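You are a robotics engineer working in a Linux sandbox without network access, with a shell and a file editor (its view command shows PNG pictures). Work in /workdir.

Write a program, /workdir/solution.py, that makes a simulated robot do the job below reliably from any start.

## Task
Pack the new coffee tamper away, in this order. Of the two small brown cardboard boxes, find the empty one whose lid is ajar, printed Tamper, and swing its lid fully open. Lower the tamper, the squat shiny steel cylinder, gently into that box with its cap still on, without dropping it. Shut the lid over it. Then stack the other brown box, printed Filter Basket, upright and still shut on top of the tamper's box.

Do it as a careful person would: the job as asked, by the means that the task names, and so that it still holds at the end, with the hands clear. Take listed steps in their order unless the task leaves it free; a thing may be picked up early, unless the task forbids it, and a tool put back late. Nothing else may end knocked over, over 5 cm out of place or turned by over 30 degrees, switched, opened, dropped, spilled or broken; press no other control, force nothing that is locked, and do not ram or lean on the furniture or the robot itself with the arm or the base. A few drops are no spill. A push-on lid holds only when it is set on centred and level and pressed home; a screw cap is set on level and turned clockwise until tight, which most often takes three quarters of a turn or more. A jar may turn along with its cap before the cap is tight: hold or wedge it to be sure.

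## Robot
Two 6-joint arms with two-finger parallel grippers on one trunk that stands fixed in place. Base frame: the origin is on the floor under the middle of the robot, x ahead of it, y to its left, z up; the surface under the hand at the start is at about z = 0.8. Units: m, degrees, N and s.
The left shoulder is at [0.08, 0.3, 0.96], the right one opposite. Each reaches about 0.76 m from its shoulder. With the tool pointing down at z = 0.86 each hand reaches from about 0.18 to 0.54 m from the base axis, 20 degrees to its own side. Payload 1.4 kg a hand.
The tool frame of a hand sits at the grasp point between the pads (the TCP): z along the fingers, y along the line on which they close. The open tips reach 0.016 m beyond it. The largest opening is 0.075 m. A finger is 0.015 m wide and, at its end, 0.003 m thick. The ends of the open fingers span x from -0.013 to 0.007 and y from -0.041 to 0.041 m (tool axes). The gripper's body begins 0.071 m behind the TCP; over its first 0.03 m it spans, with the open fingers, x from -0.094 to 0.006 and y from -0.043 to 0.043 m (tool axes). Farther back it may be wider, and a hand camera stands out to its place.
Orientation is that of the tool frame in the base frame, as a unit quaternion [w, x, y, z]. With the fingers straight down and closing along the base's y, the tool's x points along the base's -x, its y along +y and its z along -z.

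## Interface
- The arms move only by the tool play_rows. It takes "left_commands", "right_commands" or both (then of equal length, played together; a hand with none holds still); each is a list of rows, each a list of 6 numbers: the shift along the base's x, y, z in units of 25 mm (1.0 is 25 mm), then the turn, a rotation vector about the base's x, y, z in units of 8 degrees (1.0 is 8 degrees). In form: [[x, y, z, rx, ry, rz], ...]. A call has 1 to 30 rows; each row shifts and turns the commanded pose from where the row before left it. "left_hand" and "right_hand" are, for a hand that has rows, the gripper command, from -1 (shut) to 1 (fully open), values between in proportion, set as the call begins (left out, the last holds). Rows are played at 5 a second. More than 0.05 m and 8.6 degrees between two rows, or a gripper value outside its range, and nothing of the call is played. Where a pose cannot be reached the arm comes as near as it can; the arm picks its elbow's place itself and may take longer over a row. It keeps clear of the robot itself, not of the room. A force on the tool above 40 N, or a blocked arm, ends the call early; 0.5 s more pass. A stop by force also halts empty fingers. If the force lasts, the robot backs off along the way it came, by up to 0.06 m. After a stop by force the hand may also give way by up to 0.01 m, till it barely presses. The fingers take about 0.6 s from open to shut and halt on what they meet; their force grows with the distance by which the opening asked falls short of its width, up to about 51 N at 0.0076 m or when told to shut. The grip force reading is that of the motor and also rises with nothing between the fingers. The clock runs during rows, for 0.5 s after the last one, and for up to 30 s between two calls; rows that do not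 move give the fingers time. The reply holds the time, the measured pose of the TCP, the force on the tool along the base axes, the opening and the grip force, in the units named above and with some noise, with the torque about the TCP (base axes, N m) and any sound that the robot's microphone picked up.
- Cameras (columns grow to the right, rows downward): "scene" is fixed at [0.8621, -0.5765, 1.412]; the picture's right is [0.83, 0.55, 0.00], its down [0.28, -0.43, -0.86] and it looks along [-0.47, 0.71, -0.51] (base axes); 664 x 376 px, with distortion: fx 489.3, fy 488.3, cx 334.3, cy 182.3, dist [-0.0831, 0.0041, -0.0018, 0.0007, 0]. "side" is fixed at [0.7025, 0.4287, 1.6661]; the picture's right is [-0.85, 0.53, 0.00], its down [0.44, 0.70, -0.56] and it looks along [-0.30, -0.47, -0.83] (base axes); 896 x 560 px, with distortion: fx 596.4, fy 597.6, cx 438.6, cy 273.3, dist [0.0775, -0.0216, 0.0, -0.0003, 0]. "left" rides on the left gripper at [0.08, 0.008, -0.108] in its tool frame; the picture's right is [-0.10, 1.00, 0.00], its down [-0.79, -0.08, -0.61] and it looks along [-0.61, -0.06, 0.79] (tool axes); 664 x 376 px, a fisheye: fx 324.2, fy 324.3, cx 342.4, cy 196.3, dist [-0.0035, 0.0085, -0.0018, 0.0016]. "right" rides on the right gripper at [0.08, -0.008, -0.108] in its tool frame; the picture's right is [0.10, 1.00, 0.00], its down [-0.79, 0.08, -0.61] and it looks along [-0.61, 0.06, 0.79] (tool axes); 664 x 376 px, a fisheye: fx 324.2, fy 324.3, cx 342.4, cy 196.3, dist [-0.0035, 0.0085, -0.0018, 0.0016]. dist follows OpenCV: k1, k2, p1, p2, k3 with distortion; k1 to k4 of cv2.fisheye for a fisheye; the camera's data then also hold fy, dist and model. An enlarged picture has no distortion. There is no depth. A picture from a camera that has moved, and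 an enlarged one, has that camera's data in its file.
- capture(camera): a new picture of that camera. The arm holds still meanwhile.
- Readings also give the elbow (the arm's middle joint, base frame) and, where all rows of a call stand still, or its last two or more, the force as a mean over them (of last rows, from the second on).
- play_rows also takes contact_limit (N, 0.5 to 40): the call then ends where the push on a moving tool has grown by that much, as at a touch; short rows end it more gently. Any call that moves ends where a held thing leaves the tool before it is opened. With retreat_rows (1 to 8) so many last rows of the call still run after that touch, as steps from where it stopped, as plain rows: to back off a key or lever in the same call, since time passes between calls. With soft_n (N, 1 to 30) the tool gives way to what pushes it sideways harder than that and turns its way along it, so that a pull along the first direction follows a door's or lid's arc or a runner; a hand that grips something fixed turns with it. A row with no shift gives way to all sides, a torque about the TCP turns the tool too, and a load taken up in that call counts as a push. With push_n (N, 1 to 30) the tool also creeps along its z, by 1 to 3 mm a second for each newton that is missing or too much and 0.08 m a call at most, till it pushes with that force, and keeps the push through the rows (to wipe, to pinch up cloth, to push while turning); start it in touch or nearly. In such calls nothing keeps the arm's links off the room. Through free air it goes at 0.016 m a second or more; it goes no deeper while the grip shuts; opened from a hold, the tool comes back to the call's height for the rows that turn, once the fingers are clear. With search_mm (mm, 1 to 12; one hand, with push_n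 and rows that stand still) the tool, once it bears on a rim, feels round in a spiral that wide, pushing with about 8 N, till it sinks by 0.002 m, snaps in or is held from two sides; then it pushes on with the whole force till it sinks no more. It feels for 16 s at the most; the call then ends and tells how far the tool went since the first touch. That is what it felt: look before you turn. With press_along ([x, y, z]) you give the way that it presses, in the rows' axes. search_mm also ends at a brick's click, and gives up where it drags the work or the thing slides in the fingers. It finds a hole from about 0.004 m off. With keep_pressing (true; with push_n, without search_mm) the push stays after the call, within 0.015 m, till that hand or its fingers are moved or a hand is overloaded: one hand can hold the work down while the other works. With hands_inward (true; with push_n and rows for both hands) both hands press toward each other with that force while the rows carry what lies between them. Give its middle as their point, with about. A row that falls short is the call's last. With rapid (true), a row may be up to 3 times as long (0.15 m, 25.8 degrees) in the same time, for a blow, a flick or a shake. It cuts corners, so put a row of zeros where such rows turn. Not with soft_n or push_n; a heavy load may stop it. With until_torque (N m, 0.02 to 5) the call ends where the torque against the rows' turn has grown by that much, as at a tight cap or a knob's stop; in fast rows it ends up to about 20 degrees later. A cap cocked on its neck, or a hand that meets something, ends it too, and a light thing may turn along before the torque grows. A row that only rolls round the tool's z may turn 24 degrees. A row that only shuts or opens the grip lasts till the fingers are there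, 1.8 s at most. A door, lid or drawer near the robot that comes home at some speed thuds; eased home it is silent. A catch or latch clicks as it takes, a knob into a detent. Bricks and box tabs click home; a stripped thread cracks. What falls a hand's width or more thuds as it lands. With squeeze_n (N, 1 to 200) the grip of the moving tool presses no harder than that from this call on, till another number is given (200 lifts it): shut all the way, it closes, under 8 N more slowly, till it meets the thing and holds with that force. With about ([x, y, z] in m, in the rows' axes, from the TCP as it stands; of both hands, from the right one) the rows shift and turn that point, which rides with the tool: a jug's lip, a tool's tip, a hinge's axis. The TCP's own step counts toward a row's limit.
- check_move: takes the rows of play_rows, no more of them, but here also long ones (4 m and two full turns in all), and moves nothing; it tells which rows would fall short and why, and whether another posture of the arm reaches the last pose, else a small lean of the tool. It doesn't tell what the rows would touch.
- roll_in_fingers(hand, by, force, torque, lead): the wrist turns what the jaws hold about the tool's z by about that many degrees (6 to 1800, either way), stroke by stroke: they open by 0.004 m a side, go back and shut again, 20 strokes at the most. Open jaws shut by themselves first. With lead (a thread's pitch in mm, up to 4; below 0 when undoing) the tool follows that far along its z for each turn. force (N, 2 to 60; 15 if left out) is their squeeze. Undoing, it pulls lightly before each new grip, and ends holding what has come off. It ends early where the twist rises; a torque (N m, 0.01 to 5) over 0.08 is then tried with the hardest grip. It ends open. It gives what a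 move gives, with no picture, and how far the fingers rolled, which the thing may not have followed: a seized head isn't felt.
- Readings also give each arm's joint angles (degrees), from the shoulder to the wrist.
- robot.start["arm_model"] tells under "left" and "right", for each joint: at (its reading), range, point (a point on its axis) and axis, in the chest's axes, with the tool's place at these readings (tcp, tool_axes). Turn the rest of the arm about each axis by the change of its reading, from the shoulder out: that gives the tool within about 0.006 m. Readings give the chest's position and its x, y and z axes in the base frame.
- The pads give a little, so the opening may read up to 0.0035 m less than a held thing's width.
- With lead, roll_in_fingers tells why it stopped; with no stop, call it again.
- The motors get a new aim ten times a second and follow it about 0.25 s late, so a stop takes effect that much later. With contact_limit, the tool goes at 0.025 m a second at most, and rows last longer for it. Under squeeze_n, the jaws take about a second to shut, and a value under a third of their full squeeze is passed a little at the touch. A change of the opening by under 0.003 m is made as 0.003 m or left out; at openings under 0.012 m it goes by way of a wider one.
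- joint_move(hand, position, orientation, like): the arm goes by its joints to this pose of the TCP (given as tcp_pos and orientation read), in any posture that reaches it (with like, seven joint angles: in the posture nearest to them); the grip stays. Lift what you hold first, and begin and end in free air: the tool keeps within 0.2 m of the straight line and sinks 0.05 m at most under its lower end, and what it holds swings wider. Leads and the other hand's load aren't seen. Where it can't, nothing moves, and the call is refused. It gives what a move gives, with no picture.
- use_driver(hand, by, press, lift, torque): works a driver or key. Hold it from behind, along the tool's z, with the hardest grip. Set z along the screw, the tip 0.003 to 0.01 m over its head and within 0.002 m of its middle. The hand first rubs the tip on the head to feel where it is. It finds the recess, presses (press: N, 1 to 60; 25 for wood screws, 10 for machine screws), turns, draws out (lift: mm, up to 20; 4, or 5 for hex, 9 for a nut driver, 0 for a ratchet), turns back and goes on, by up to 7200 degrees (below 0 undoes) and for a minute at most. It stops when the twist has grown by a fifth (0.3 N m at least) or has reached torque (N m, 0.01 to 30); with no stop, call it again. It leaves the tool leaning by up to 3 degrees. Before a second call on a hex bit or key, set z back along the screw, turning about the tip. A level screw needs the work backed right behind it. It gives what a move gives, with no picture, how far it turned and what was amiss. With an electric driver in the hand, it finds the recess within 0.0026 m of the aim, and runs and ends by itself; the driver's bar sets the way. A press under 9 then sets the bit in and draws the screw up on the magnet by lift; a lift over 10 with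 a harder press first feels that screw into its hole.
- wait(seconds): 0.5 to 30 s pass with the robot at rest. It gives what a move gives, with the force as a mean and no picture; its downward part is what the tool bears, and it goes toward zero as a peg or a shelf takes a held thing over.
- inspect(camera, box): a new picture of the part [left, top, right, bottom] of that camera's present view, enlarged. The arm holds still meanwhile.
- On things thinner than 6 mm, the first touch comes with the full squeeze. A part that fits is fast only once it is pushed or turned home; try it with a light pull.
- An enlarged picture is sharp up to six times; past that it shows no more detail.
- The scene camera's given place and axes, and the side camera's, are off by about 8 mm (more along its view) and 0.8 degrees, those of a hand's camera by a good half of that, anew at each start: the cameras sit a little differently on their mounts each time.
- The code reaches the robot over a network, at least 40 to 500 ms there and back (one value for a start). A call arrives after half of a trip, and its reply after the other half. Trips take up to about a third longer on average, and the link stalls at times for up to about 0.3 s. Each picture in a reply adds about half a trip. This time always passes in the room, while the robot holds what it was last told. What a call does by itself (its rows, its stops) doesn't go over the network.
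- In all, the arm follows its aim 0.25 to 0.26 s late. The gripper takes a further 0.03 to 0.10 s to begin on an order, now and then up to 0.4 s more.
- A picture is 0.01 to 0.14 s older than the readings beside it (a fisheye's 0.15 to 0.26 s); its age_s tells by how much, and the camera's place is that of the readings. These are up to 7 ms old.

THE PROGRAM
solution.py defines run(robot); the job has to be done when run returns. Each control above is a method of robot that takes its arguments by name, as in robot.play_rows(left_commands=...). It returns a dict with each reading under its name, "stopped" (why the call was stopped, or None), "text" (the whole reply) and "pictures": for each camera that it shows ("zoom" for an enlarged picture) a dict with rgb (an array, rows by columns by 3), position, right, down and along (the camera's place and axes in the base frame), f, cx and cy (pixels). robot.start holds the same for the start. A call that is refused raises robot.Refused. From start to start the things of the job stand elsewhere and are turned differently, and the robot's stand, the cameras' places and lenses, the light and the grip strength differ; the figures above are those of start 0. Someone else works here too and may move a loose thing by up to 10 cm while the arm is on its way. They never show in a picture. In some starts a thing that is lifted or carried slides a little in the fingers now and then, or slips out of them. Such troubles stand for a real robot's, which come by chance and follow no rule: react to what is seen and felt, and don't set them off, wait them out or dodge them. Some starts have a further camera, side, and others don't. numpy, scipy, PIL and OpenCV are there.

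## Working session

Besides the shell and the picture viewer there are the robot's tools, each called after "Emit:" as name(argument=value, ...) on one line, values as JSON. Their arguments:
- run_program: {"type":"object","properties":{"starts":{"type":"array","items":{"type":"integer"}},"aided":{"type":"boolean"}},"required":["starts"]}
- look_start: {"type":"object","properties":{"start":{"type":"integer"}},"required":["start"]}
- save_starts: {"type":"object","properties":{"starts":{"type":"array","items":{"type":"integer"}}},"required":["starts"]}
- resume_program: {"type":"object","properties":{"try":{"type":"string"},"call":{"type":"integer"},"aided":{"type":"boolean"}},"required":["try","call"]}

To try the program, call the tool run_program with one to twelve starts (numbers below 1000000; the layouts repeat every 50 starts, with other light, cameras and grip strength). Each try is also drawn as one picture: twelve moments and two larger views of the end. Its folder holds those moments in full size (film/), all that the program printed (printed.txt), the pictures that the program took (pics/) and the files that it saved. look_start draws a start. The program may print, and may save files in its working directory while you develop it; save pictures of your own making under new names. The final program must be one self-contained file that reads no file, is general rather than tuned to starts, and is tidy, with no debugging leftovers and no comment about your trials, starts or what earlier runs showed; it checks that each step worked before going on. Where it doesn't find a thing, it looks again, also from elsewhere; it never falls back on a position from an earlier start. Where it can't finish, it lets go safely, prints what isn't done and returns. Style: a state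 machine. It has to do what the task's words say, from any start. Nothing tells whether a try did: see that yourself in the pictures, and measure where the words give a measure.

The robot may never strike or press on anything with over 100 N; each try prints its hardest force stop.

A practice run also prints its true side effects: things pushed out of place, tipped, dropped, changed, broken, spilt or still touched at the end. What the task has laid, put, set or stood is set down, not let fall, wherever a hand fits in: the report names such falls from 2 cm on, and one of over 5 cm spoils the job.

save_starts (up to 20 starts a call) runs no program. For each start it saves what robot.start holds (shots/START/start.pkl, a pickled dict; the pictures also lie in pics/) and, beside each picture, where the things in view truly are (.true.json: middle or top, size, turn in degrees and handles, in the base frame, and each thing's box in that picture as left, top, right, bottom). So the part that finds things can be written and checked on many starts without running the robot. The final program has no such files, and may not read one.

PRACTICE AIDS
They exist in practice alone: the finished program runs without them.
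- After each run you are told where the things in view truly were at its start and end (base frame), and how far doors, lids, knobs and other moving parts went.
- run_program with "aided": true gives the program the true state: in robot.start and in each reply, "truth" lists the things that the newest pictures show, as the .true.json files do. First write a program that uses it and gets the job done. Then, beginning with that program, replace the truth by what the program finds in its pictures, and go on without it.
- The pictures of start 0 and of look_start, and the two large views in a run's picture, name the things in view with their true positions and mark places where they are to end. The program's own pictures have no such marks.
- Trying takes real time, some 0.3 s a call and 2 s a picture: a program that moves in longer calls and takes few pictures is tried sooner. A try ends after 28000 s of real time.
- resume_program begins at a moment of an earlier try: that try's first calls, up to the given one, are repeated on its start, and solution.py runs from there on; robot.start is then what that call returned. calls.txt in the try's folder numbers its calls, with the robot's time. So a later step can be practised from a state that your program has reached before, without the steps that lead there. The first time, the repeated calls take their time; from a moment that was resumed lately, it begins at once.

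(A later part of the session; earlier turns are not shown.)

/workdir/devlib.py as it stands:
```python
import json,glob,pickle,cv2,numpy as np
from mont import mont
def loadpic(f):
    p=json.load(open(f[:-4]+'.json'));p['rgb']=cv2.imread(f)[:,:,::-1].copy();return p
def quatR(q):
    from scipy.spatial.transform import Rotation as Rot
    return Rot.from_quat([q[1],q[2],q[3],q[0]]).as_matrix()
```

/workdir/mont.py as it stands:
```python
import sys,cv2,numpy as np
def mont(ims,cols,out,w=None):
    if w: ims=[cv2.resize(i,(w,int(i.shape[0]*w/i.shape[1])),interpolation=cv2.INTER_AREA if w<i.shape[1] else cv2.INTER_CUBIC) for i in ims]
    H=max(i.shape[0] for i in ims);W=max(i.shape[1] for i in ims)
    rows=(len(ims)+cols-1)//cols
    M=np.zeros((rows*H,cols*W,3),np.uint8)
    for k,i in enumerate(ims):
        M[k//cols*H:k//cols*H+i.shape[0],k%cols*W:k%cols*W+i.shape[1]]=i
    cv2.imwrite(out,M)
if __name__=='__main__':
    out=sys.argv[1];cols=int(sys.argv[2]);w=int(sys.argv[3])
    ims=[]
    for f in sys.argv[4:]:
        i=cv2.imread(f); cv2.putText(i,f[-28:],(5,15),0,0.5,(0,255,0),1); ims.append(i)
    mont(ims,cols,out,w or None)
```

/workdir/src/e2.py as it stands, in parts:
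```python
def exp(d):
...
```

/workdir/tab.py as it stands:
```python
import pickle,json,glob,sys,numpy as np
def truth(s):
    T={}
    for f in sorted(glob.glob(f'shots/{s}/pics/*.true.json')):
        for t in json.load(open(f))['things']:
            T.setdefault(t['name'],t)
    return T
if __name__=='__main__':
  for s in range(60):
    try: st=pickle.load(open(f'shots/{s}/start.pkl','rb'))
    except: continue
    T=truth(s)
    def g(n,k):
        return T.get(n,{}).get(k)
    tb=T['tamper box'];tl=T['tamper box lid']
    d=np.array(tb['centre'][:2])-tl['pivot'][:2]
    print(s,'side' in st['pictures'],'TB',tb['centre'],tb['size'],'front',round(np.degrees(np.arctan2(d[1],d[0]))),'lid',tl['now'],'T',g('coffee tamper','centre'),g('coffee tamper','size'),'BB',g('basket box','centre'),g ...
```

View /workdir/v/a.png

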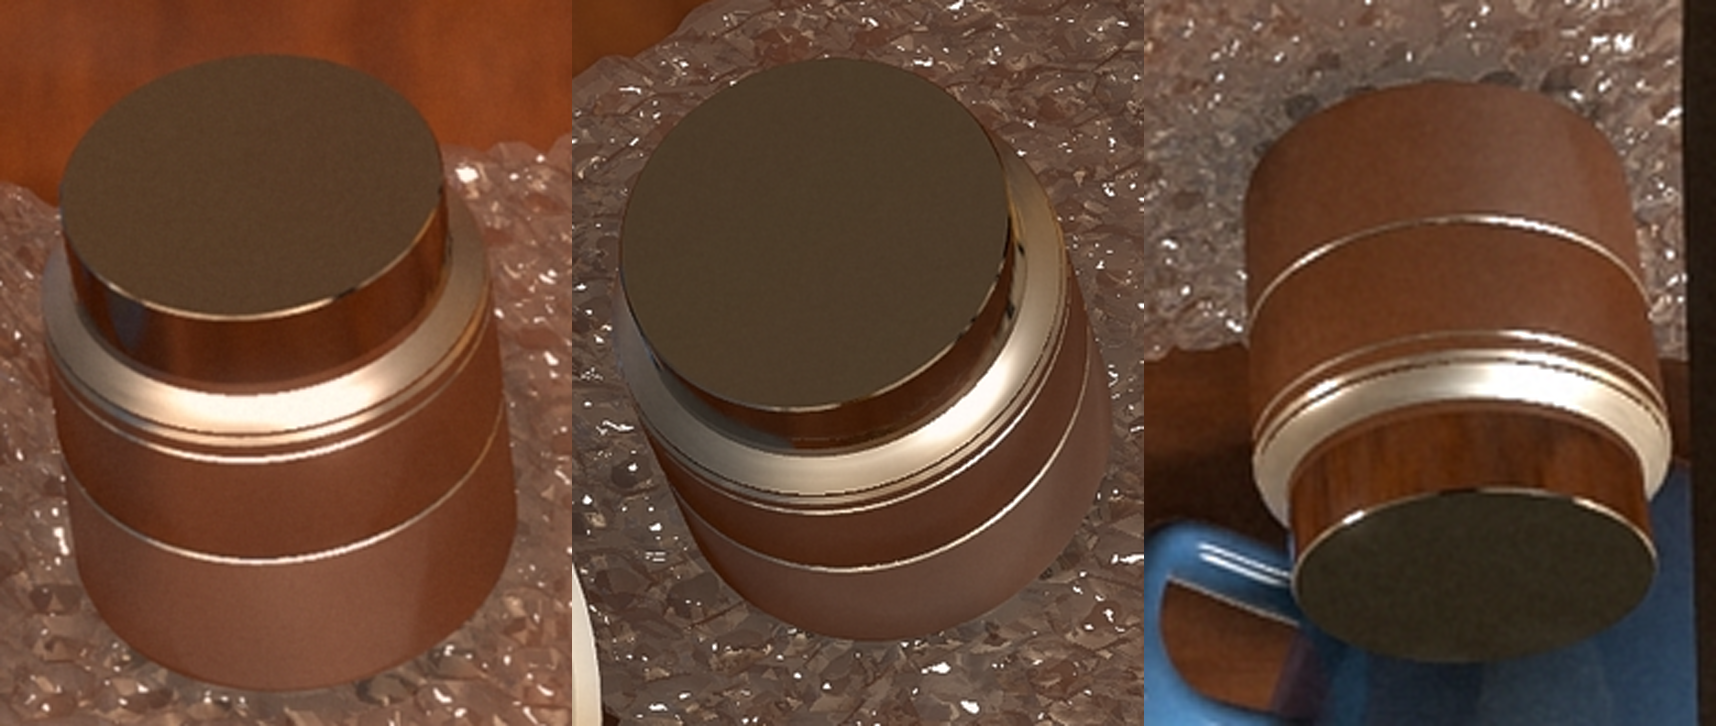

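```bash
cd /workdir; cat > src/vision.py <<'E'
# ---------------------------------------------------------------- pictures

BINS = 12


class View:
    """A picture with its camera model and a mask of what the robot hides in it."""

    def __init__(self, pic, mount=None):
        self.rgb = pic["rgb"]
        self.h, self.w = self.rgb.shape[:2]
        self.R = Rot.from_matrix(np.array([pic["right"], pic["down"], pic["along"]]).T).as_matrix()
        self.p = np.array(pic["position"], float)
        if mount is not None:
            self.p = self.p + self.R @ mount[:3]
            self.R = self.R @ rotvec(mount[3:])
        self.f = np.array([pic["f"], pic.get("fy", pic["f"])])
        self.c = np.array([pic["cx"], pic["cy"]])
        self.fisheye = pic.get("model") == "fisheye"
        self.k = np.r_[pic.get("dist", []), np.zeros(5)][:5]
        self.blocked = np.zeros((self.h, self.w), np.uint8)
        self._features = None

    def pixels(self, P):
        C = (P - self.p) @ self.R
        k = self.k
        if self.fisheye:
            r = np.hypot(C[..., 0], C[..., 1]) + 1e-12
            t = np.arctan2(r, C[..., 2])
            t2 = t * t
            s = t * (1 + t2 * (k[0] + t2 * (k[1] + t2 * (k[2] + t2 * k[3])))) / r
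            xy = C[..., :2] * s[..., None]
        else:
            z = np.maximum(C[..., 2], 1e-3)
            x, y = C[..., 0] / z, C[..., 1] / z
            r2 = np.minimum(x * x + y * y, 1.5)
            s = 1 + r2 * (k[0] + r2 * (k[1] + r2 * k[4]))
            xy = np.stack([x * s + 2 * k[2] * x * y + k[3] * (r2 + 2 * x * x),
                           y * s + k[2] * (r2 + 2 * y * y) + 2 * k[3] * x * y], -1)
        return xy * self.f + self.c

    def scale(self, point):
        """Pixels per metre at this point."""
        d = point - self.p
        return self.f[0] / (np.linalg.norm(d) if self.fisheye else max(d @ self.R[:, 2], 0.02))

    def normals(self, P, T):
        uv = self.pixels(P)
        t = self.pixels(P + 1e-4 * T) - uv
        t /= np.linalg.norm(t, axis=-1, keepdims=True) + 1e-12
        return uv, np.stack([-t[..., 1], t[..., 0]], -1)

    def block(self, points, margin=3):
        """Marks the hull of these points as hidden."""
        if ((points - self.p) @ self.R[:, 2]).min() > 0.01:
            hull = cv2.convexHull(np.clip(self.pixels(points), -4000, 4000).round().astype(np.int32))
            cv2.fillConvexPoly(self.blocked, hull, 1)
            cv2.polylines(self.blocked, [hull], True, 1, 2 * margin + 1)

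    def shows(self, uv):
        u, v = uv[..., 0], uv[..., 1]
        inside = (u > 3) & (u < self.w - 4) & (v > 3) & (v < self.h - 4)
        free = self.blocked[np.clip(v, 0, self.h - 1).astype(int), np.clip(u, 0, self.w - 1).astype(int)] == 0
        return inside & free

    @property
    def features(self):
        if self._features is None:
            self._features = features(self.rgb, 0.9)
        return self._features


def features(rgb, blur):
    """Lightness and two hues, as logarithms so that shade hardly changes their steps."""
    im = cv2.GaussianBlur(rgb.astype(np.float32), (0, 0), blur)
    r, g, b = im[..., 0], im[..., 1], im[..., 2]
    return np.dstack([np.log(0.4 * r + 0.5 * g + 0.1 * b + 14),
                      2.2 * np.log((g + 10) / (r + 18)),
                      0.8 * np.log((b + 25) / (g + 25))])


def lookup(image, uv):
    uv = uv.astype(np.float32)
    flat = uv.reshape(-1, uv.shape[-2], 2)
    out = cv2.remap(image, flat[..., 0], flat[..., 1], cv2.INTER_LINEAR, borderMode=cv2.BORDER_REPLICATE)
    return out.reshape(uv.shape[:-1] + image.shape[2:])


def find_edges(feat, uv, n, reach, kind):
    """Offset along each normal to the likeliest edge of its kind, and that edge's strength."""
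    s = np.arange(-reach - 2.5, reach + 2.51, 0.5)
    t = np.stack([-n[:, 1], n[:, 0]], 1)
    line = uv[:, None] + s[None, :, None] * n[:, None]
    profile = sum(lookup(feat, line + k * t[:, None]) for k in (-3, -1.5, 0, 1.5, 3)) / 5
    step = (profile[:, 6:-2] - profile[:, 2:-6]) / 2
    light = profile[..., 0]
    ridge = np.maximum(light[:, 4:-4] - (light[:, :-8] + light[:, 8:]) / 2, 0) * 0.7
    g = np.linalg.norm(step, axis=2)
    g = np.where((kind == RIDGE)[:, None], ridge, g)
    g = np.where((abs(kind) == 1)[:, None] & (step[..., 0] * kind[:, None] < 0), 0, g)
    s = s[5:-5]
    a, b, c = g[:, :-2], g[:, 1:-1], g[:, 2:]
    merit = np.where((b >= a) & (b > c), np.sqrt(b) * np.exp(-0.7 * (s / reach) ** 2), 0)
    i, j = np.arange(len(uv)), merit.argmax(1)
    a, b, c, found = a[i, j], b[i, j], c[i, j], merit[i, j] > 0
    offset = s[j] + 0.25 * (a - c) / np.minimum(a - 2 * b + c, -1e-9)
    return np.where(found, offset, 0), np.where(found, b, 0)


class EdgeMaps:
    """How near an edge of each direction is, around a point of a view and at several widths."""

    def __init__(self, view, point, radius, pixel=0.001):
        scale = view.scale(point)
        self.zoom = min(1.0, 1 / (pixel * scale))
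        self.per_metre = scale * self.zoom
        centre = view.pixels(point)
        size = np.array([view.w, view.h])
        self.corner = np.clip(centre - radius * scale, 0, size - 16).astype(int)
        end = np.clip(centre + radius * scale, self.corner + 16, size).astype(int)
        crop = np.s_[self.corner[1]:end[1], self.corner[0]:end[0]]
        rgb = cv2.resize(view.rgb[crop], None, fx=self.zoom, fy=self.zoom, interpolation=cv2.INTER_AREA)
        free = cv2.resize(1 - view.blocked[crop], rgb.shape[1::-1], interpolation=cv2.INTER_NEAREST)
        feat = features(rgb, 0.7)
        gx, gy = cv2.Sobel(feat, -1, 1, 0) / 8, cv2.Sobel(feat, -1, 0, 1) / 8
        x, y = np.meshgrid(np.arange(-5, 6), np.arange(-5, 6))
        self.sharp = []
        for angle in np.arange(BINS) * np.pi / BINS:
            c, s = np.cos(angle), np.sin(angle)
            along = np.exp(-(x * c + y * s) ** 2 / 0.7 - (y * c - x * s) ** 2 / 14).astype(np.float32)
            across = np.linalg.norm(cv2.filter2D(gx * np.float32(c) + gy * np.float32(s), -1, along / along.sum()), axis=2)
            other = np.linalg.norm(gy * np.float32(c) - gx * np.float32(s), axis=2)
            e = np.maximum(across - 0.6 * cv2.GaussianBlur(other, (0, 0), 1.5) - 0.004, 0)
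            self.sharp.append(e / (e + 0.03) * free)
        self.free, self.levels = free, {}

    def level(self, width):
        if width not in self.levels:
            disc = cv2.getStructuringElement(cv2.MORPH_ELLIPSE, (2 * width + 1, 2 * width + 1))
            maps = [cv2.GaussianBlur(cv2.dilate(m, disc), (0, 0), 0.5 + 0.6 * width) for m in self.sharp]
            maps = [m - 0.6 * cv2.blur(m, (8 * width + 13,) * 2) for m in maps]
            neutral = 0.12
            self.levels[width] = np.pad(np.where(self.free > 0, maps, neutral), ((0, 0), (1, 1), (1, 1)),
                                        constant_values=neutral).astype(np.float32)
        return self.levels[width]

    def score(self, uv, n, width):
        maps = self.level(width)
        bins = np.round(np.arctan2(n[..., 1], n[..., 0]) / np.pi * BINS).astype(int) % BINS
        at = (uv - self.corner + 0.5) * self.zoom + 1
        u = np.clip(at[..., 0], 0, maps.shape[2] - 1).astype(int)
        v = np.clip(at[..., 1], 0, maps.shape[1] - 1).astype(int)
        return maps[bins, v, u].mean(-1)


# ---------------------------------------------------------------- models of the things

STEP, RIDGE = 0, 2      # kinds of edge; +1 and -1 are steps that grow lighter or darker along the normal


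def segment(a, b, step=0.004, trim=0.003):
    length = np.linalg.norm(b - a)
    trim = min(trim, length / 4)
    s = np.linspace(trim, length - trim, max(2, round(length / step)))
    return a + s[:, None] * (b - a) / length, np.tile((b - a) / length, (len(s), 1))


def behind_panels(P, eye, panels):
    """Which of the points a rectangle (corner, side, side) hides from the eye."""
    hidden = np.zeros(len(P), bool)
    ray = unit(eye - P)
    for o, u, v, n in panels:
        gap, slope = (o - P) @ n, ray @ n
        along = gap / np.where(abs(slope) < 1e-6, 1e-6, slope)
        Q = P + along[:, None] * ray - o
        a, b = Q @ u / (u @ u), Q @ v / (v @ v)
        hidden |= (along > 0) & (abs(gap) > 0.0016) & (abs(a - 0.5) < 0.51) & (abs(b - 0.5) < 0.51)
    return hidden


class Box:
    """A carton with a hinged lid. Origin under its middle; x away from the hinge, y along it."""

    WALL, FLAP = 0.001, 0.014

    def __init__(self, depth, width, height, shut=False):
        self.a, self.b, self.height, self.shut = depth / 2, width / 2, height, shut
        self.hinge = np.array([-self.a + 0.0005, 0, height + 0.001])
        self.lid_length = depth - 0.002

    def outline(self, eye, lid):
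        """Points on the edges, their directions and kinds, and which of them the eye sees."""
        a, b = self.a, self.b
        foot = np.array([[a, -b, 0], [a, b, 0], [-a, b, 0], [-a, -b, 0]])
        normals = np.array([[1.0, 0, 0], [0, 1, 0], [-1, 0, 0], [0, -1, 0]])
        facing = (unit(eye - foot) * normals).sum(1) > 0.03
        top = (self.height + self.WALL * self.shut) * UP
        lines, panels = [], []
        for i in range(4):
            p, q = foot[i], foot[(i + 1) % 4]
            panels.append((p, q - p, top, normals[i]))
            inset = -self.WALL * normals[i] * (facing[i] and not self.shut and i != 2)
            lines.append((p + top + inset, q + top + inset))
            if facing[i]:
                lines.append((p, q))
            if facing[i] or facing[i - 1]:
                lines.append((p, p + top))
        if not self.shut:
            out, under = np.array([np.cos(lid), 0, np.sin(lid)]), np.array([np.sin(lid), 0, -np.cos(lid)])
            side, slim = np.array([0, b, 0]), np.array([0, b - 0.002, 0])
            tip, flap = self.hinge + self.lid_length * out, self.FLAP * under
            lines += [(self.hinge + side, tip + side), (self.hinge - side, tip - side), (tip - side, tip + side),
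                      (tip + flap - 0.9 * slim, tip + flap + 0.9 * slim),
                      (tip + slim, tip + slim + 0.8 * flap), (tip - slim, tip - slim + 0.8 * flap)]
            panels += [(self.hinge - side, 2 * side, tip - self.hinge, under), (tip - slim, 2 * slim, flap, out)]
        P, T = map(np.vstack, zip(*[segment(p, q) for p, q in lines]))
        return P, T, np.full(len(P), STEP), ~behind_panels(P, eye, panels)


class Tamper:
    """The tamper standing on its cap, narrow end up. Origin under its middle."""

    height, radius, neck, shoulder = 0.065, 0.029, 0.0245, 0.050
    RINGS = ((0.0245, 0.065, STEP), (0.0248, 0.051, -1), (0.0288, 0.024, RIDGE), (0.0288, 0.0427, RIDGE),
             (0.0283, 0.0005, STEP))

    def outline(self, eye, lid):
        heading, distance = np.arctan2(eye[1], eye[0]), max(np.hypot(eye[0], eye[1]), 0.03)
        parts = []
        for radius, z, kind in self.RINGS:
            whole = z == self.height
            span = np.pi * 47 / 48 if whole else 0.92 * np.arccos(radius / distance)
            t = heading + np.linspace(-span, span, 48 if whole else 20)
            P = np.stack([radius * np.cos(t), radius * np.sin(t), np.full(len(t), z)], 1)
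            parts.append((P, np.stack([np.sin(t), -np.cos(t), 0 * t], 1), np.full(len(t), kind)))
        for radius, low, high in ((self.radius, 0.002, 0.045), (self.neck, 0.054, self.height)):
            for side in (-1, 1):
                t = heading + side * np.arccos(radius / distance)
                at = radius * np.array([np.cos(t), np.sin(t), 0])
                P, T = segment(at + low * UP, at + high * UP, trim=0.001)
                parts.append((P, T, np.full(len(P), STEP)))
        P, T, kind = (np.concatenate(x) for x in zip(*parts))
        return P, T, kind, np.ones(len(P), bool)


# ---------------------------------------------------------------- fitting models to pictures

class Pose:
    """Where a thing stands, how far its lid is open, and how well a picture bears that out."""

    def __init__(self, p, R=np.eye(3), lid=0.0):
        self.p, self.R, self.lid = np.array(p, float), R, lid
        self.support, self.seen, self.spread = 0.0, 0.0, np.full(7, np.inf)

    @property
    def yaw(self):
        return np.arctan2(self.R[1, 0], self.R[0, 0])

    def at(self, local):
        return self.p + np.asarray(local) @ self.R.T

    def local(self, point):
        return (point - self.p) @ self.R

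    def moved(self, x):
        """Shifted by x[:3], turned about its top by x[3:6], the lid by x[6]."""
        pivot, turn = self.at([0, 0, 0.06]), rotvec(x[3:6])
        return Pose(pivot + turn @ (self.p - pivot) + x[:3], turn @ self.R, self.lid + x[6])


def linearise(view, model, pose):
    """The model's visible edge points in the picture, and how they move with the pose."""
    eye = pose.local(view.p)
    P, T, kind, visible = model.outline(eye, pose.lid)
    swung = model.outline(eye, pose.lid + 1e-4)[0]
    P, T, kind, swung = P[visible], T[visible], kind[visible], swung[visible]
    world = pose.at(P)
    uv, n = view.normals(world, T @ pose.R.T)
    arm = world - pose.at([0, 0, 0.06])
    shifted = [world + 1e-4 * e for e in np.eye(3)] + [world + 1e-4 * np.cross(e, arm) for e in np.eye(3)]
    J = (view.pixels(np.array(shifted + [pose.at(swung)])) - uv) / 1e-4
    return uv, n, kind, J


def search(view, model, prior, sigma, maps=None):
    """The pose near the prior whose outline lies best on the picture's edges, by narrowing samples."""
    rng = np.random.default_rng(0)
    maps = maps or EdgeMaps(view, prior.at([0, 0, 0.05]), 0.1 + 3 * sigma[:3].max())
    mean, cov = np.zeros(7), np.diag(sigma ** 2)
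    first = int(np.clip(0.35 * sigma[:3].max() * maps.per_metre, 1, 5))
    for width in np.linspace(first, 0.6, 8).round().astype(int):
        uv, n, _, J = linearise(view, model, prior.moved(mean))
        x = rng.multivariate_normal(mean, cov, 2500 if width == first else 900)
        moved = uv + ((x - mean) @ J.reshape(7, -1)).reshape(len(x), -1, 2)
        merit = maps.score(moved, n, width) - 0.003 * ((x / sigma) ** 2).sum(1)
        best = x[np.argsort(-merit)[:25]]
        mean = best[:8].mean(0)
        cov = 0.7 * (best - mean).T @ (best - mean) / len(best) + 0.15 * cov + np.diag((0.03 * sigma) ** 2)
    return mean


def refine(view, model, prior, sigma, x):
    """Least squares on the nearest edges, beginning at the prior moved by x."""
    per_mm = view.scale(prior.at([0, 0, 0.05])) / 1000
    for reach_mm in (2.5, 1.8, 1.2, 1.2):
        reach = max(reach_mm * per_mm, 1.0 + reach_mm / 2)
        uv, n, kind, J = linearise(view, model, prior.moved(x))
        shown = view.shows(uv)
        if shown.sum() < 12:
            return prior.moved(x)
        offset, strength = find_edges(view.features, uv[shown], n[shown], reach, kind[shown])
        A = (J[:, shown] * n[shown]).sum(2).T
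        noise = max(0.5 * per_mm, 0.8)
        trust = strength ** 2 / (strength ** 2 + 0.03 ** 2) / noise ** 2
        dx = np.zeros(7)
        for _ in range(5):
            w = trust / (1 + ((offset - A @ dx) / (0.35 * reach)) ** 2)
            H = A.T @ (w[:, None] * A) + np.diag(sigma ** -2.0)
            dx = np.linalg.solve(H, A.T @ (w * offset) - x / sigma ** 2)
        x = x + dx
    pose = prior.moved(x)
    close = np.exp(-0.5 * ((offset - A @ dx) / (1.1 * noise)) ** 2)
    pose.support = float(np.mean(close * trust * noise ** 2))
    pose.seen = float(shown.mean())
    pose.spread = np.sqrt(np.diag(np.linalg.inv(H)))
    return pose


def fit(view, model, prior, sigma, maps=None):
    return refine(view, model, prior, sigma, search(view, model, prior, sigma, maps))


def slack(shift, height, tilt, yaw, lid):
    """How far a pose may be off: metres, metres, degrees, degrees, degrees."""
    return np.r_[shift, shift, height, np.radians([tilt, tilt, yaw, lid])] + 1e-5
E
cat > src/head.py <<'E'
import cv2
import numpy as np
from scipy.spatial.transform import Rotation as Rot

TABLE_Z = 0.80
UP = np.array([0.0, 0.0, 1.0])


def unit(v):
    v = np.asarray(v, float)
    return v / np.linalg.norm(v, axis=-1, keepdims=True)


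def rotvec(v):
    return cv2.Rodrigues(np.asarray(v, float))[0]


def about_z(angle):
    return rotvec(angle * UP)

E
cat >> devlib.py <<'E'
def overlay(v,items,size=420,rad=0.085,text=''):
    c=v.pixels(items[0][1].at([0,0,0.055]));r=rad*v.scale(items[0][1].at([0,0,0.055]));S=size/2/r
    M=np.array([[S,0,size/2-S*c[0]],[0,S,size/2-S*c[1]]])
    im=(255*(v.rgb[:,:,::-1]/255.)**0.75).astype(np.uint8);im[v.blocked>0]=im[v.blocked>0]*0.7+np.array([60,0,0])
    im=cv2.warpAffine(im,M,(size,size),flags=cv2.INTER_CUBIC)
    for (m,p),col in zip(items,((0,255,0),(255,255,0),(255,0,255))):
        P,T,k,vis=m.outline(p.local(v.p),p.lid)
        for u in v.pixels(p.at(P[vis])): cv2.circle(im,tuple(((u@M[:,:2].T+M[:,2])*4).round().astype(int)),4,col,-1,cv2.LINE_AA,2)
    cv2.putText(im,text+' s%.2f v%.2f'%(items[0][1].support,items[0][1].seen),(3,14),0,0.45,(255,255,255),1)
    return im
def truth_pose(ns,T,name):
    Pose,az=ns['Pose'],ns['about_z'];t=T[name]
    if name=='coffee tamper': return Pose(np.r_[t['centre'][:2],t['foot_top_z'][1]-0.065])
    l=T.get(name+' lid',{})
    return Pose(np.r_[t['centre'][:2],t['foot_top_z'][0]],az(np.radians(t['yaw']+90)),np.radians(l.get('now',0)))
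E
cat > t3.py <<'E'
for f in('head','vision'):exec(open(f'src/{f}.py').read())
from devlib import *
from tab import truth
import time
TB=Box(.066,.068,.068);BB=Box(.068,.068,.064,True);TM=Tamper()
ims=[]
for s in(0,2):
    T=truth(s)
    for i in range(6):
        v=View(loadpic(f'runs/004_start{s}/pics/00{i+1}_zoom.png'))
        n,m=[('tamper box',TB),('coffee tamper',TM),('basket box',BB)][i%3]
        p0=truth_pose(globals(),T,n);t=time.time()
        p=fit(v,m,p0,slack(.015,.002,.7,3,3))
        print(n,((p.p-p0.p)*1000).round(1),np.degrees([p.yaw-p0.yaw,p.lid]).round(1),round(time.time()-t,2))
        ims.append(overlay(v,[(m,p)],rad=0.07,size=440))
mont(ims,4,'v/a.png')
E
python3 t3.py
```

```text
tamper box [-1.8 19.3 -5.3] [-0.1 44.2] 0.19
coffee tamper [-2.4 19.4 -4.9] [-0.  0.] 0.11
basket box [ 0.5 13.6  1.5] [-0.9 -0. ] 0.2
tamper box [-7.8 -4.2 -3.9] [ 0.3 44.5] 0.2
coffee tamper [-6.  -3.1 -0.6] [-0. -0.] 0.09
basket box [-4.5 -2.6 -3. ] [-0.2 -0. ] 0.09
tamper box [-12.  -14.  -10.6] [-0.6 44.7] 0.12
coffee tamper [-11.5 -10.5  -6.6] [0. 0.] 0.12
basket box [-11.1 -12.7  -8.2] [0.4 0. ] 0.11
tamper box [ -8.5 -23.7  -1.2] [-0.7 44.6] 0.12
coffee tamper [ -8.2 -22.7  -2.2] [-0. -0.] 0.1
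basket box [ -8.6 -20.   -1. ] [0.6 0. ] 0.1
```

View /workdir/v/a.png

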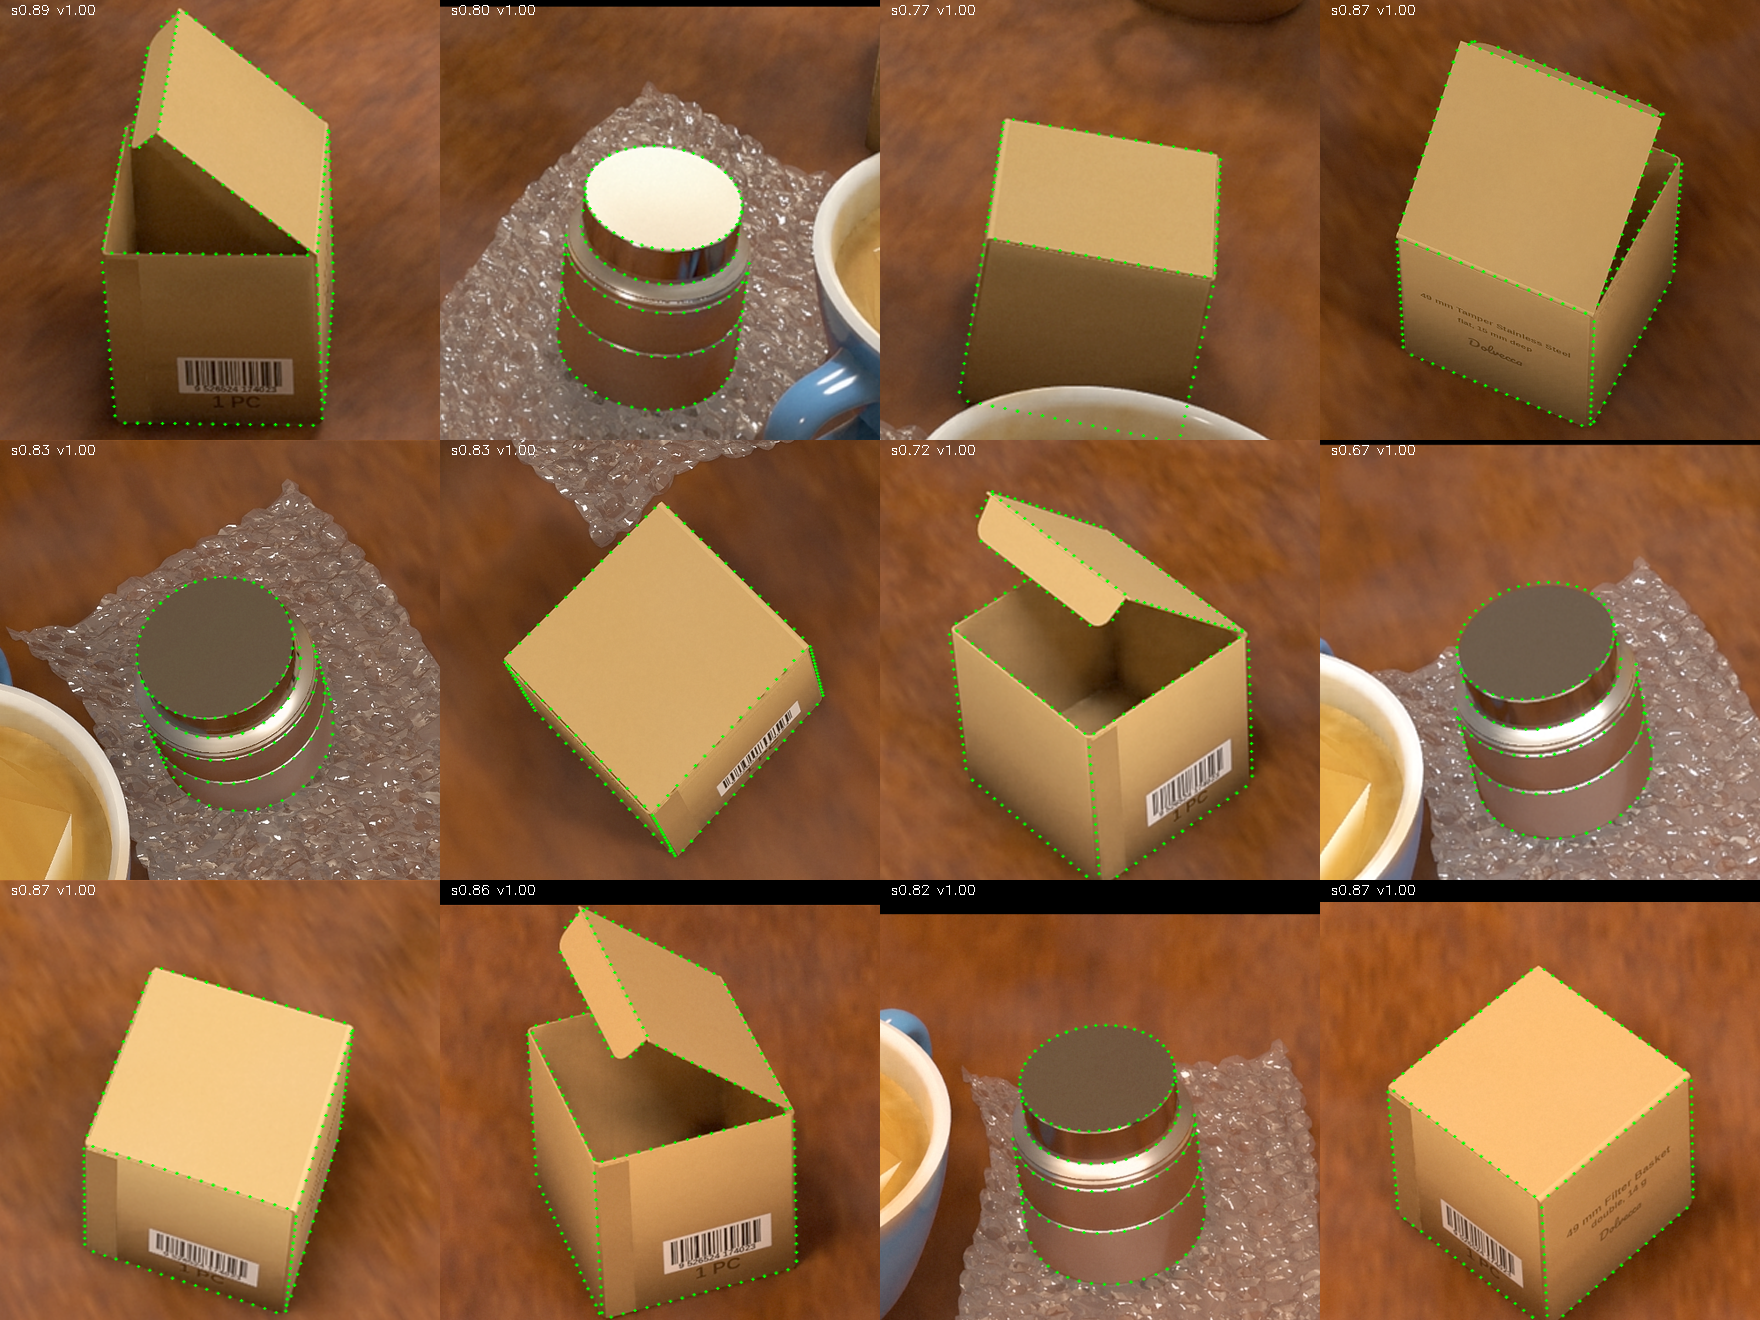

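```bash
cd /workdir; cat > src/arm.py <<'E'


# ---------------------------------------------------------------- the hand's shape (tool axes, metres)

MAX_OPENING = 0.075
TIP = np.array([-0.001, 0.0, 0.016])
FINGER_OUTLINE = np.array([[-43.4, 1.9, -27.0], [-7.8, 0.4, 15.7], [5.5, 0.2, 16.0], [5.5, 3.0, 16.1],
                           [6.2, 7.4, -11.6], [7.0, 23.7, -52.9]]) / 1000
FINGER_SECTIONS = np.array([[16, -7.8, 5.5, 3.0], [-11.6, -31, 6.2, 7.4], [-27, -44, 6.5, 13.5],
                            [-53, -85, 7, 24], [-68, -94, 7, 25]]) / 1000     # z, least x, most x, thickness


def finger_points(opening, side, heights):
    """Points round one finger at the given tool z."""
    low, high, thick = (np.interp(-heights, -FINGER_SECTIONS[:, 0], FINGER_SECTIONS[:, i]) for i in (1, 2, 3))
    return np.array([[x, side * (opening / 2 + y), z] for z, a, b, t in zip(heights, low, high, thick)
                     for x in np.linspace(a, b, 2 + int((b - a) / 0.015)) for y in (0, t)])


def block_points(low, high, count=3):
    return np.stack(np.meshgrid(*np.linspace(low, high, count).T), -1).reshape(-1, 3)


HAND_BODY = [block_points([-0.094, -0.045, -0.092], [0.006, 0.045, -0.068], 5),
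             block_points([-0.072, -0.028, -0.19], [-0.016, 0.028, -0.092], 4)]
HAND_CAMERA = np.vstack([block_points([0.068, -0.018, -0.132], [0.095, 0.018, -0.104]),
                         np.linspace([-0.015, 0, -0.12], [0.07, 0, -0.12], 6)])


def hand_points(opening):
    heights = np.r_[0.016:-0.03:-0.006, -0.04:-0.07:-0.012]
    return np.vstack([finger_points(opening, 1, heights), finger_points(opening, -1, heights), HAND_CAMERA] + HAND_BODY)


def pointing(heading, tilt, roll=0.0):
    """Tool orientation leaning from straight down toward a heading, rolled about its own z (radians)."""
    return about_z(heading) @ rotvec([0, -tilt, 0]) @ np.diag([-1.0, 1, -1]) @ about_z(roll)


def turn_between(R0, R1):
    return Rot.from_matrix(R1 @ R0.T).as_rotvec()


def wrap(angle, period=2 * np.pi):
    return (angle + period / 2) % period - period / 2


# ---------------------------------------------------------------- arms

class Kinematics:
    """Forward and inverse kinematics from the robot's own arm model."""

    def __init__(self, model, chest):
        self.used = [i for i, axis in enumerate(model["axis"]) if np.linalg.norm(axis) > 0.5]
        self.rest = np.radians(model["at"])[self.used]
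        self.limits = np.radians(model["range"])[self.used]
        self.points = np.array(model["point"])[self.used] + chest
        self.axes = unit(np.array(model["axis"])[self.used])
        self.tcp = np.array(model["tcp"]) + chest
        self.tool = Rot.from_matrix(np.array(model["tool_axes"]).T).as_matrix()
        P, A = self.points, self.axes
        wrist = P[5] + A[5] * ((P[4] - P[5]) @ A[5])
        self.base = P[0]
        self.wrist = (wrist - self.tcp) @ self.tool
        self.shoulder = np.hypot(*(P[1] - P[0])[:2]), P[1, 2]
        self.links = [np.linalg.norm(d) for d in (P[2] - P[1], P[3] - P[2], wrist - P[3])]
        self.zero = self._angles(self.tcp, self.tool)[0]
        self.signs = np.array([np.sign((self._angles(*self.forward(self.rest + 0.05 * e)[:2])[0] - self.zero) @ e)
                               for e in np.eye(6)])

    def forward(self, q):
        """Tool position and orientation, and a point on each joint's axis."""
        R, t, joints = np.eye(3), np.zeros(3), []
        for axis, point, angle in zip(self.axes, self.points, q - self.rest):
            joints.append(R @ point + t)
            turn = rotvec(axis * angle)
            t, R = t + R @ (point - turn @ point), R @ turn
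        return R @ self.tcp + t, R @ self.tool, np.array(joints)

    def _angles(self, p, R):
        upper, fore, drop = self.links
        x, y, z = p + R @ self.wrist - [self.base[0], self.base[1], self.shoulder[1]]
        heading = math.atan2(y, x)
        out = np.array([math.cos(heading), math.sin(heading), 0])
        across = np.array([-out[1], out[0], 0])
        pitch = math.atan2(R[2, 2], R[:, 2] @ out)
        r, z = math.hypot(x, y) - self.shoulder[0] - drop * math.cos(pitch), z - drop * math.sin(pitch)
        span = math.hypot(r, z)
        bend = math.acos(np.clip((span ** 2 - upper ** 2 - fore ** 2) / (2 * upper * fore), -1, 1))
        lift = math.atan2(z, r) + math.atan2(fore * math.sin(bend), upper + fore * math.cos(bend))
        swing = math.asin(np.clip(R[:, 2] @ across, -1, 1))
        roll = math.atan2(R[:, 0] @ across, R[:, 1] @ across)
        return np.array([heading, lift, bend, wrap(pitch - lift + bend), swing, roll]), upper + fore - span

    def inverse(self, p, R):
        """Joint angles, and the room left to the nearest limit (radians; below 0 is out of reach)."""
        angles, spare = self._angles(p, R)
        q = self.rest + self.signs * wrap(angles - self.zero)
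        return q, min((q - self.limits[:, 0]).min(), (self.limits[:, 1] - q).min(), (spare - 0.002) * 10)


class Arm:
    """One arm with its hand and camera."""

    def __init__(self, robot, side, readings):
        self.robot, self.side, self.readings = robot, side, readings
        self.kin = Kinematics(readings["arm_model"][side], np.array(readings["chest position"]))
        self.home = self.p, self.R
        self.mount = np.zeros(6)
        self.error = np.zeros(3), np.eye(3)

    def read(self, name):
        return self.readings[f"{self.side}_{name}"]

    @property
    def p(self):
        return np.array(self.read("tcp_pos"))

    @property
    def R(self):
        return Rot.from_quat(np.roll(self.read("orientation"), -1)).as_matrix()

    @property
    def q(self):
        return np.radians(self.read("joint angles"))[self.kin.used]

    @property
    def opening(self):
        return self.read("opening")

    def heading_to(self, point):
        return math.atan2(point[1] - self.kin.base[1], point[0] - self.kin.base[0])

    def room(self, p, R):
        return self.kin.inverse(p, R)[1]

    # ---- moving

    def play(self, poses, opening=None, hold=0, **options):
        """Goes through the poses, one a row. Returns why it was stopped, or None."""
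        rows, (p0, R0) = [], (self.p, self.R)
        for p, R in poses:
            row = np.r_[(p - p0) / 0.025, np.degrees(turn_between(R0, R)) / 8]
            parts = 1 + int(max(np.linalg.norm(row[:3]) / 1.9, np.linalg.norm(row[3:]) / 1.05))
            rows += [(row / parts).tolist()] * parts
            p0, R0 = p, R
        rows += [[0.0] * 6] * hold
        if opening is not None:
            options[f"{self.side}_hand"] = float(np.clip(2 * opening / MAX_OPENING - 1, -1, 1))
        for first in range(0, len(rows), 30):
            reply = self.robot.play_rows(**{f"{self.side}_commands": rows[first:first + 30]}, **options)
            self.readings.update(reply)
            if reply["stopped"]:
                return reply["stopped"]
        return None

    def line(self, p, R=None, speed=0.1, **options):
        """Straight to the pose, easing in and out; speed in metres a second."""
        p0, R0 = self.p, self.R
        turn = turn_between(R0, R0 if R is None else R)
        rows = math.ceil(max(np.linalg.norm(p - p0) / (0.2 * speed), np.linalg.norm(turn) / 0.09, 0.5))
        return self.play([(p0 + s * (p - p0), rotvec(s * turn) @ R0) for s in eased(rows)], **options)

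    def settle(self, p, R, within=0.001, tries=3, **options):
        """Takes up what sag and friction leave between the reading and the pose."""
        for _ in range(tries):
            if np.linalg.norm(p - self.p) < within and np.linalg.norm(turn_between(self.R, R)) < 0.015:
                break
            self.line(p, R, 0.03, **options)

    def swing_path(self, start, end, steps=None):
        """Poses between two poses along which every joint turns evenly, so all are within reach."""
        q0, q1 = (np.clip(self.kin.inverse(*pose)[0], *self.kin.limits.T) for pose in (start, end))
        steps = steps or eased(math.ceil(max(np.linalg.norm(end[0] - start[0]) / 0.028, abs(q1 - q0).max() / 0.09, 1)))
        return [self.kin.forward(q0 + s * (q1 - q0))[:2] for s in steps[:-1]] + [end]

    def grip(self, opening, force=200):
        return self.play([], opening, hold=7 if opening == 0 else 4, squeeze_n=force)

    # ---- seeing

    def view_of(self, pic):
        view = View(pic, self.mount)
        p, R = self.p, self.R
        for side in (1, -1):
            for top, bottom in zip(FINGER_SECTIONS[:, 0], FINGER_SECTIONS[1:, 0]):
                view.block(p + finger_points(self.opening, side, np.linspace(top, bottom, 3)) @ R.T)
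        view.block(p + block_points([-0.094, -0.07, -0.075], [0.007, 0.07, -0.064], 6) @ R.T)
        if view.fisheye:
            view.blocked[cv2.dilate((view.rgb.max(2) < 3).astype(np.uint8), np.ones((7, 7))) > 0] = 1
        return view

    def look(self):
        return self.view_of(self.robot.capture(camera=self.side)["pictures"][self.side])

    def calibrate(self, pic):
        """Finds how the camera really sits on the hand from the open fingers' outline."""
        parts = [segment(*(FINGER_OUTLINE[i:i + 2] + [0, self.opening / 2, 0]) * [1, side, 1], 0.003, 0.001)
                 for side in (1, -1) for i in range(len(FINGER_OUTLINE) - 1)]
        P, T = (np.vstack(x) @ self.R.T for x in zip(*parts))
        P, feat = P + self.p, features(pic["rgb"], 0.8)
        sigma = np.array([0.0027, 0.0027, 0.005, 0.004, 0.004, 0.005])
        results = []
        for shift in block_points([-0.004, -0.004, -0.007], [0.004, 0.004, 0.007]):
            x = np.r_[shift, 0, 0, 0]
            for reach in (8, 5, 3, 2):
                uv, n = View(pic, x).normals(P, T)
                offset, strength = find_edges(feat, uv, n, reach, np.full(len(P), STEP))
                A = np.array([((View(pic, x + 1e-5 * e).pixels(P) - uv) * n).sum(1) / 1e-5 for e in np.eye(6)]).T
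                trust, dx = strength / (strength + 0.05), np.zeros(6)
                for _ in range(5):
                    w = 2 * trust / (1 + ((offset - A @ dx) / (0.25 * reach)) ** 2)
                    dx = np.linalg.solve(A.T @ (w[:, None] * A) + np.diag(sigma ** -2), A.T @ (w * offset) - x / sigma ** 2)
                x = x + dx
            results.append((w.mean() / 2, x))
        support, self.mount = max(results, key=lambda r: r[0])
        return support


def eased(rows):
    """Fractions of a way, in steps that grow and shrink gently."""
    if rows < 3:
        return list(np.arange(1, rows + 1) / rows)
    steps = np.r_[0.3, 0.7, np.ones(rows - 2), 0.7, 0.3]
    return list(np.cumsum(steps) / steps.sum())
E
sed -i '1i import math\n' src/head.py
cat > src/dev.py <<'E'


# ===== DEV
import pickle, io, contextlib, traceback
class Rec:
    def __init__(s, robot):
        s.r = robot; s.start = robot.start; s.Refused = robot.Refused; s.log = []; s.truth = {}; s.n = 0; s.quiet = False
        s.see(robot.start); s.state = {k: v for k, v in robot.start.items() if k != 'pictures'}
    def see(s, r):
        for t in r.get('truth', []): s.truth[t['name']] = t
    def __getattr__(s, name):
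        def f(**k):
            r = getattr(s.r, name)(**k); s.see(r); s.n += 1
            s.state.update({a: b for a, b in r.items() if a != 'pictures'})
            s.log.append((name, k, {a: b for a, b in s.state.items() if a != 'arm_model'}, {c: {a: b for a, b in p.items() if a != 'rgb'} for c, p in r['pictures'].items()}))
            if name == 'play_rows':
                h = 'left' if 'left_commands' in k else 'right'
                extra = [l[:150] for l in r['text'].split('\n') if not l.startswith(('left_', 'right_', 'chest', 't:')) and 'joints allow' not in l]
                print('  #%d t%.0f %s' % (s.n, r['t'], h[0]), r[h + '_tcp_pos'], 'F', r[h + '_ft_force'], 'op', r[h + '_opening'], r[h + '_finger_force'], r['stopped'] or '', extra or '')
            return r
        return f
    def pose(s, name):
        t = s.truth[name]
        if name == 'coffee tamper': return Pose(np.r_[t['centre'][:2], t['foot_top_z'][1] - 0.065])
        return Pose(np.r_[t['centre'][:2], t['foot_top_z'][0]], about_z(np.radians(t['yaw'] + 90)), np.radians(s.truth.get(name + ' lid', {}).get('now', 0)))
    def tell(s):
        T = s.truth
        print('  TRUE', ' | '.join('%s %s y%s t%s' % (n, T[n]['centre'], T[n]['yaw'], T[n]['tilt']) for n in ('tamper box', 'coffee tamper', 'tamper cap', 'basket box') if n in T), 'lid', T.get('tamper box lid', {}).get('now'))
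def overlay(v, items, size=360, rad=0.085, text=''):
    c = v.pixels(items[0][1].at([0, 0, 0.055])); r = rad * v.scale(items[0][1].at([0, 0, 0.055])); S = size / 2 / r
    M = np.array([[S, 0, size / 2 - S * c[0]], [0, S, size / 2 - S * c[1]]])
    im = (255 * (v.rgb[:, :, ::-1] / 255.) ** 0.75).astype(np.uint8); im[v.blocked > 0] = im[v.blocked > 0] * 0.75 + np.array([50, 0, 0])
    im = cv2.warpAffine(im, M, (size, size), flags=cv2.INTER_LINEAR)
    for (m, p), col in zip(items, ((0, 255, 0), (255, 255, 0), (255, 0, 255))):
        P, T, k, vis = m.outline(p.local(v.p), p.lid)
        for u in v.pixels(p.at(P[vis])): cv2.circle(im, tuple((np.clip(u @ M[:, :2].T + M[:, 2], -999, 999) * 4).round().astype(int)), 4, col, -1, cv2.LINE_AA, 2)
    cv2.putText(im, text + ' s%.2f v%.2f' % (items[0][1].support, items[0][1].seen), (3, 14), 0, 0.45, (255, 255, 255), 1)
    return im
SHOTS = []
def desc(p):
    return '%s yaw %.1f tilt %s lid %.1f s%.2f v%.2f' % ((p.p * 1000).round(1), np.degrees(p.yaw), np.degrees(p.R[:2, 2]).round(1), np.degrees(p.lid), p.support, p.seen)
def run(robot):
    rec = Rec(robot)
    with open('out.txt', 'w') as f, contextlib.redirect_stdout(f):
        try: exp(rec)
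        except Exception: traceback.print_exc(file=f)
    pickle.dump((rec.log, {k: v for k, v in robot.start.items() if k != 'pictures'}), open('log.pkl', 'wb'))
    for i, im in enumerate(SHOTS): cv2.imwrite('fit_%03d.jpg' % i, im)
E
cat > t4.py <<'E'
for f in('head','vision','arm'):exec(open(f'src/{f}.py').read())
import pickle,time
st=pickle.load(open('shots/3/start.pkl','rb'))
for h in('left','right'):
    a=Arm(None,h,st);k=a.kin;print(k.signs,k.links,k.wrist)
    e=[]
    for i in range(300):
        q=k.rest+np.random.uniform(-.7,.7,6)*[1,1,1,.6,1.5,2.5];p,R,_=k.forward(q);q2,m=k.inverse(p,R);e.append(abs(q-q2).max())
    print(np.degrees(np.percentile(e,[50,90,100])))
for s in range(0,60,4):
  st=pickle.load(open(f'shots/{s}/start.pkl','rb'));o=[]
  for h in('left','right'):
    a=Arm(None,h,st);t=time.time();o+=[round(a.calibrate(st['pictures'][h]),2),(a.mount*1000).round(1).tolist()]
  print(s,o,round(time.time()-t,2))
E
python3 t4.py
```

```text
[-1. -1.  1. -1.  1. -1.] [np.float64(0.26403622857479236), np.float64(0.25215624124736635), np.float64(0.0740057901965919)] [-4.39598216e-02  2.31110158e-05 -1.66279842e-01]
[0.00188526 0.00355673 0.00575332]
[ 1. -1.  1. -1. -1.  1.] [np.float64(0.263991155154865), np.float64(0.25218402011229824), np.float64(0.07405851003117311)] [-4.39514241e-02 -5.22491088e-05 -1.66263605e-01]
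[0.00517759 0.00934545 0.01634174]
0 [np.float64(0.64), [2.8, -0.8, -5.6, 2.0, 5.3, 3.2], np.float64(0.68), [-0.2, 2.7, 3.7, 2.9, -0.0, 3.4]] 0.15
4 [np.float64(0.72), [-0.9, -1.0, -5.4, -2.9, -0.5, 0.7], np.float64(0.64), [6.7, -2.0, -4.9, 1.5, 3.3, -0.1]] 0.15
8 [np.float64(0.68), [-4.8, 1.2, 14.8, -0.5, 1.7, 3.2], np.float64(0.63), [1.6, 2.2, 1.0, -4.3, 0.5, 0.4]] 0.15
12 [np.float64(0.62), [-2.7, 0.5, 1.3, -0.8, -1.3, -2.9], np.float64(0.66), [1.4, -2.4, 0.1, 6.4, 0.3, 1.4]] 0.16
16 [np.float64(0.7), [-3.1, -0.2, -3.4, 1.9, 0.7, 3.0], np.float64(0.7), [-5.6, 1.0, 6.2, -0.3, -2.7, 3.9]] 0.15
20 [np.float64(0.74), [-2.5, 0.1, -0.1, -1.6, -0.6, 0.8], np.float64(0.7), [0.8, 1.3, 7.0, -2.2, -0.6, 0.8]] 0.16
24 [np.float64(0.66), [0.5, 1.7, 8.5, -5.1, 0.9, -3.0], np.float64(0.69), [0.7, -0.4, -5.6, -2.9, -0.4, -2.1]] 0.15
28 [np.float64(0.66), [-2.8, -4.1, -5.3, 4.3, 0.8, 0.9], np.float64(0.63), [-0.0, -0.6, 1.6, -0.3, -1.0, -1.6]] 0.14
32 [np.float64(0.66), [-2.6, -0.2, 1.1, 0.3, 4.1, 14.2], np.float64(0.67), [-0.6, -3.4, 2.5, -0.0, -2.6, -5.7]] 0.15
36 [np.float64(0.65), [4.0, 5.7, -1.6, 1.0, 3.8, 8.1], np.float64(0.68), [-1.4, -5.6, 11.3, -1.5, 0.2, -2.5]] 0.15
40 [np.float64(0.73), [0.1, -1.8, -5.8, 0.3, 0.8, -6.7], np.float64(0.57), [-0.9, -1.9, -3.8, -0.3, 3.1, 3.3]] 0.16
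44 [np.float64(0.72), [1.9, 0.4, 8.2, 1.7, 3.1, 5.1], np.float64(0.68), [-1.7, 0.9, -2.5, 2.3, -0.2, -3.6]] 0.16
48 [np.float64(0.73), [2.2, 1.0, -0.2, 0.1, -0.4, 1.3], np.float64(0.71), [0.7, -2.1, 9.1, -2.2, 0.2, 5.8]] 0.15
52 [np.float64(0.72), [-3.5, 2.4, -9.2, -2.4, -3.2, -6.2], np.float64(0.72), [-1.3, 0.1, 6.7, 1.0, -0.8, 1.4]] 0.16
56 [np.float64(0.68), [-1.0, 0.2, 4.8, -0.3, 1.7, 2.3], np.float64(0.61), [1.7, 4.8, 10.8, -1.5, 3.4, 4.9]] 0.15
```

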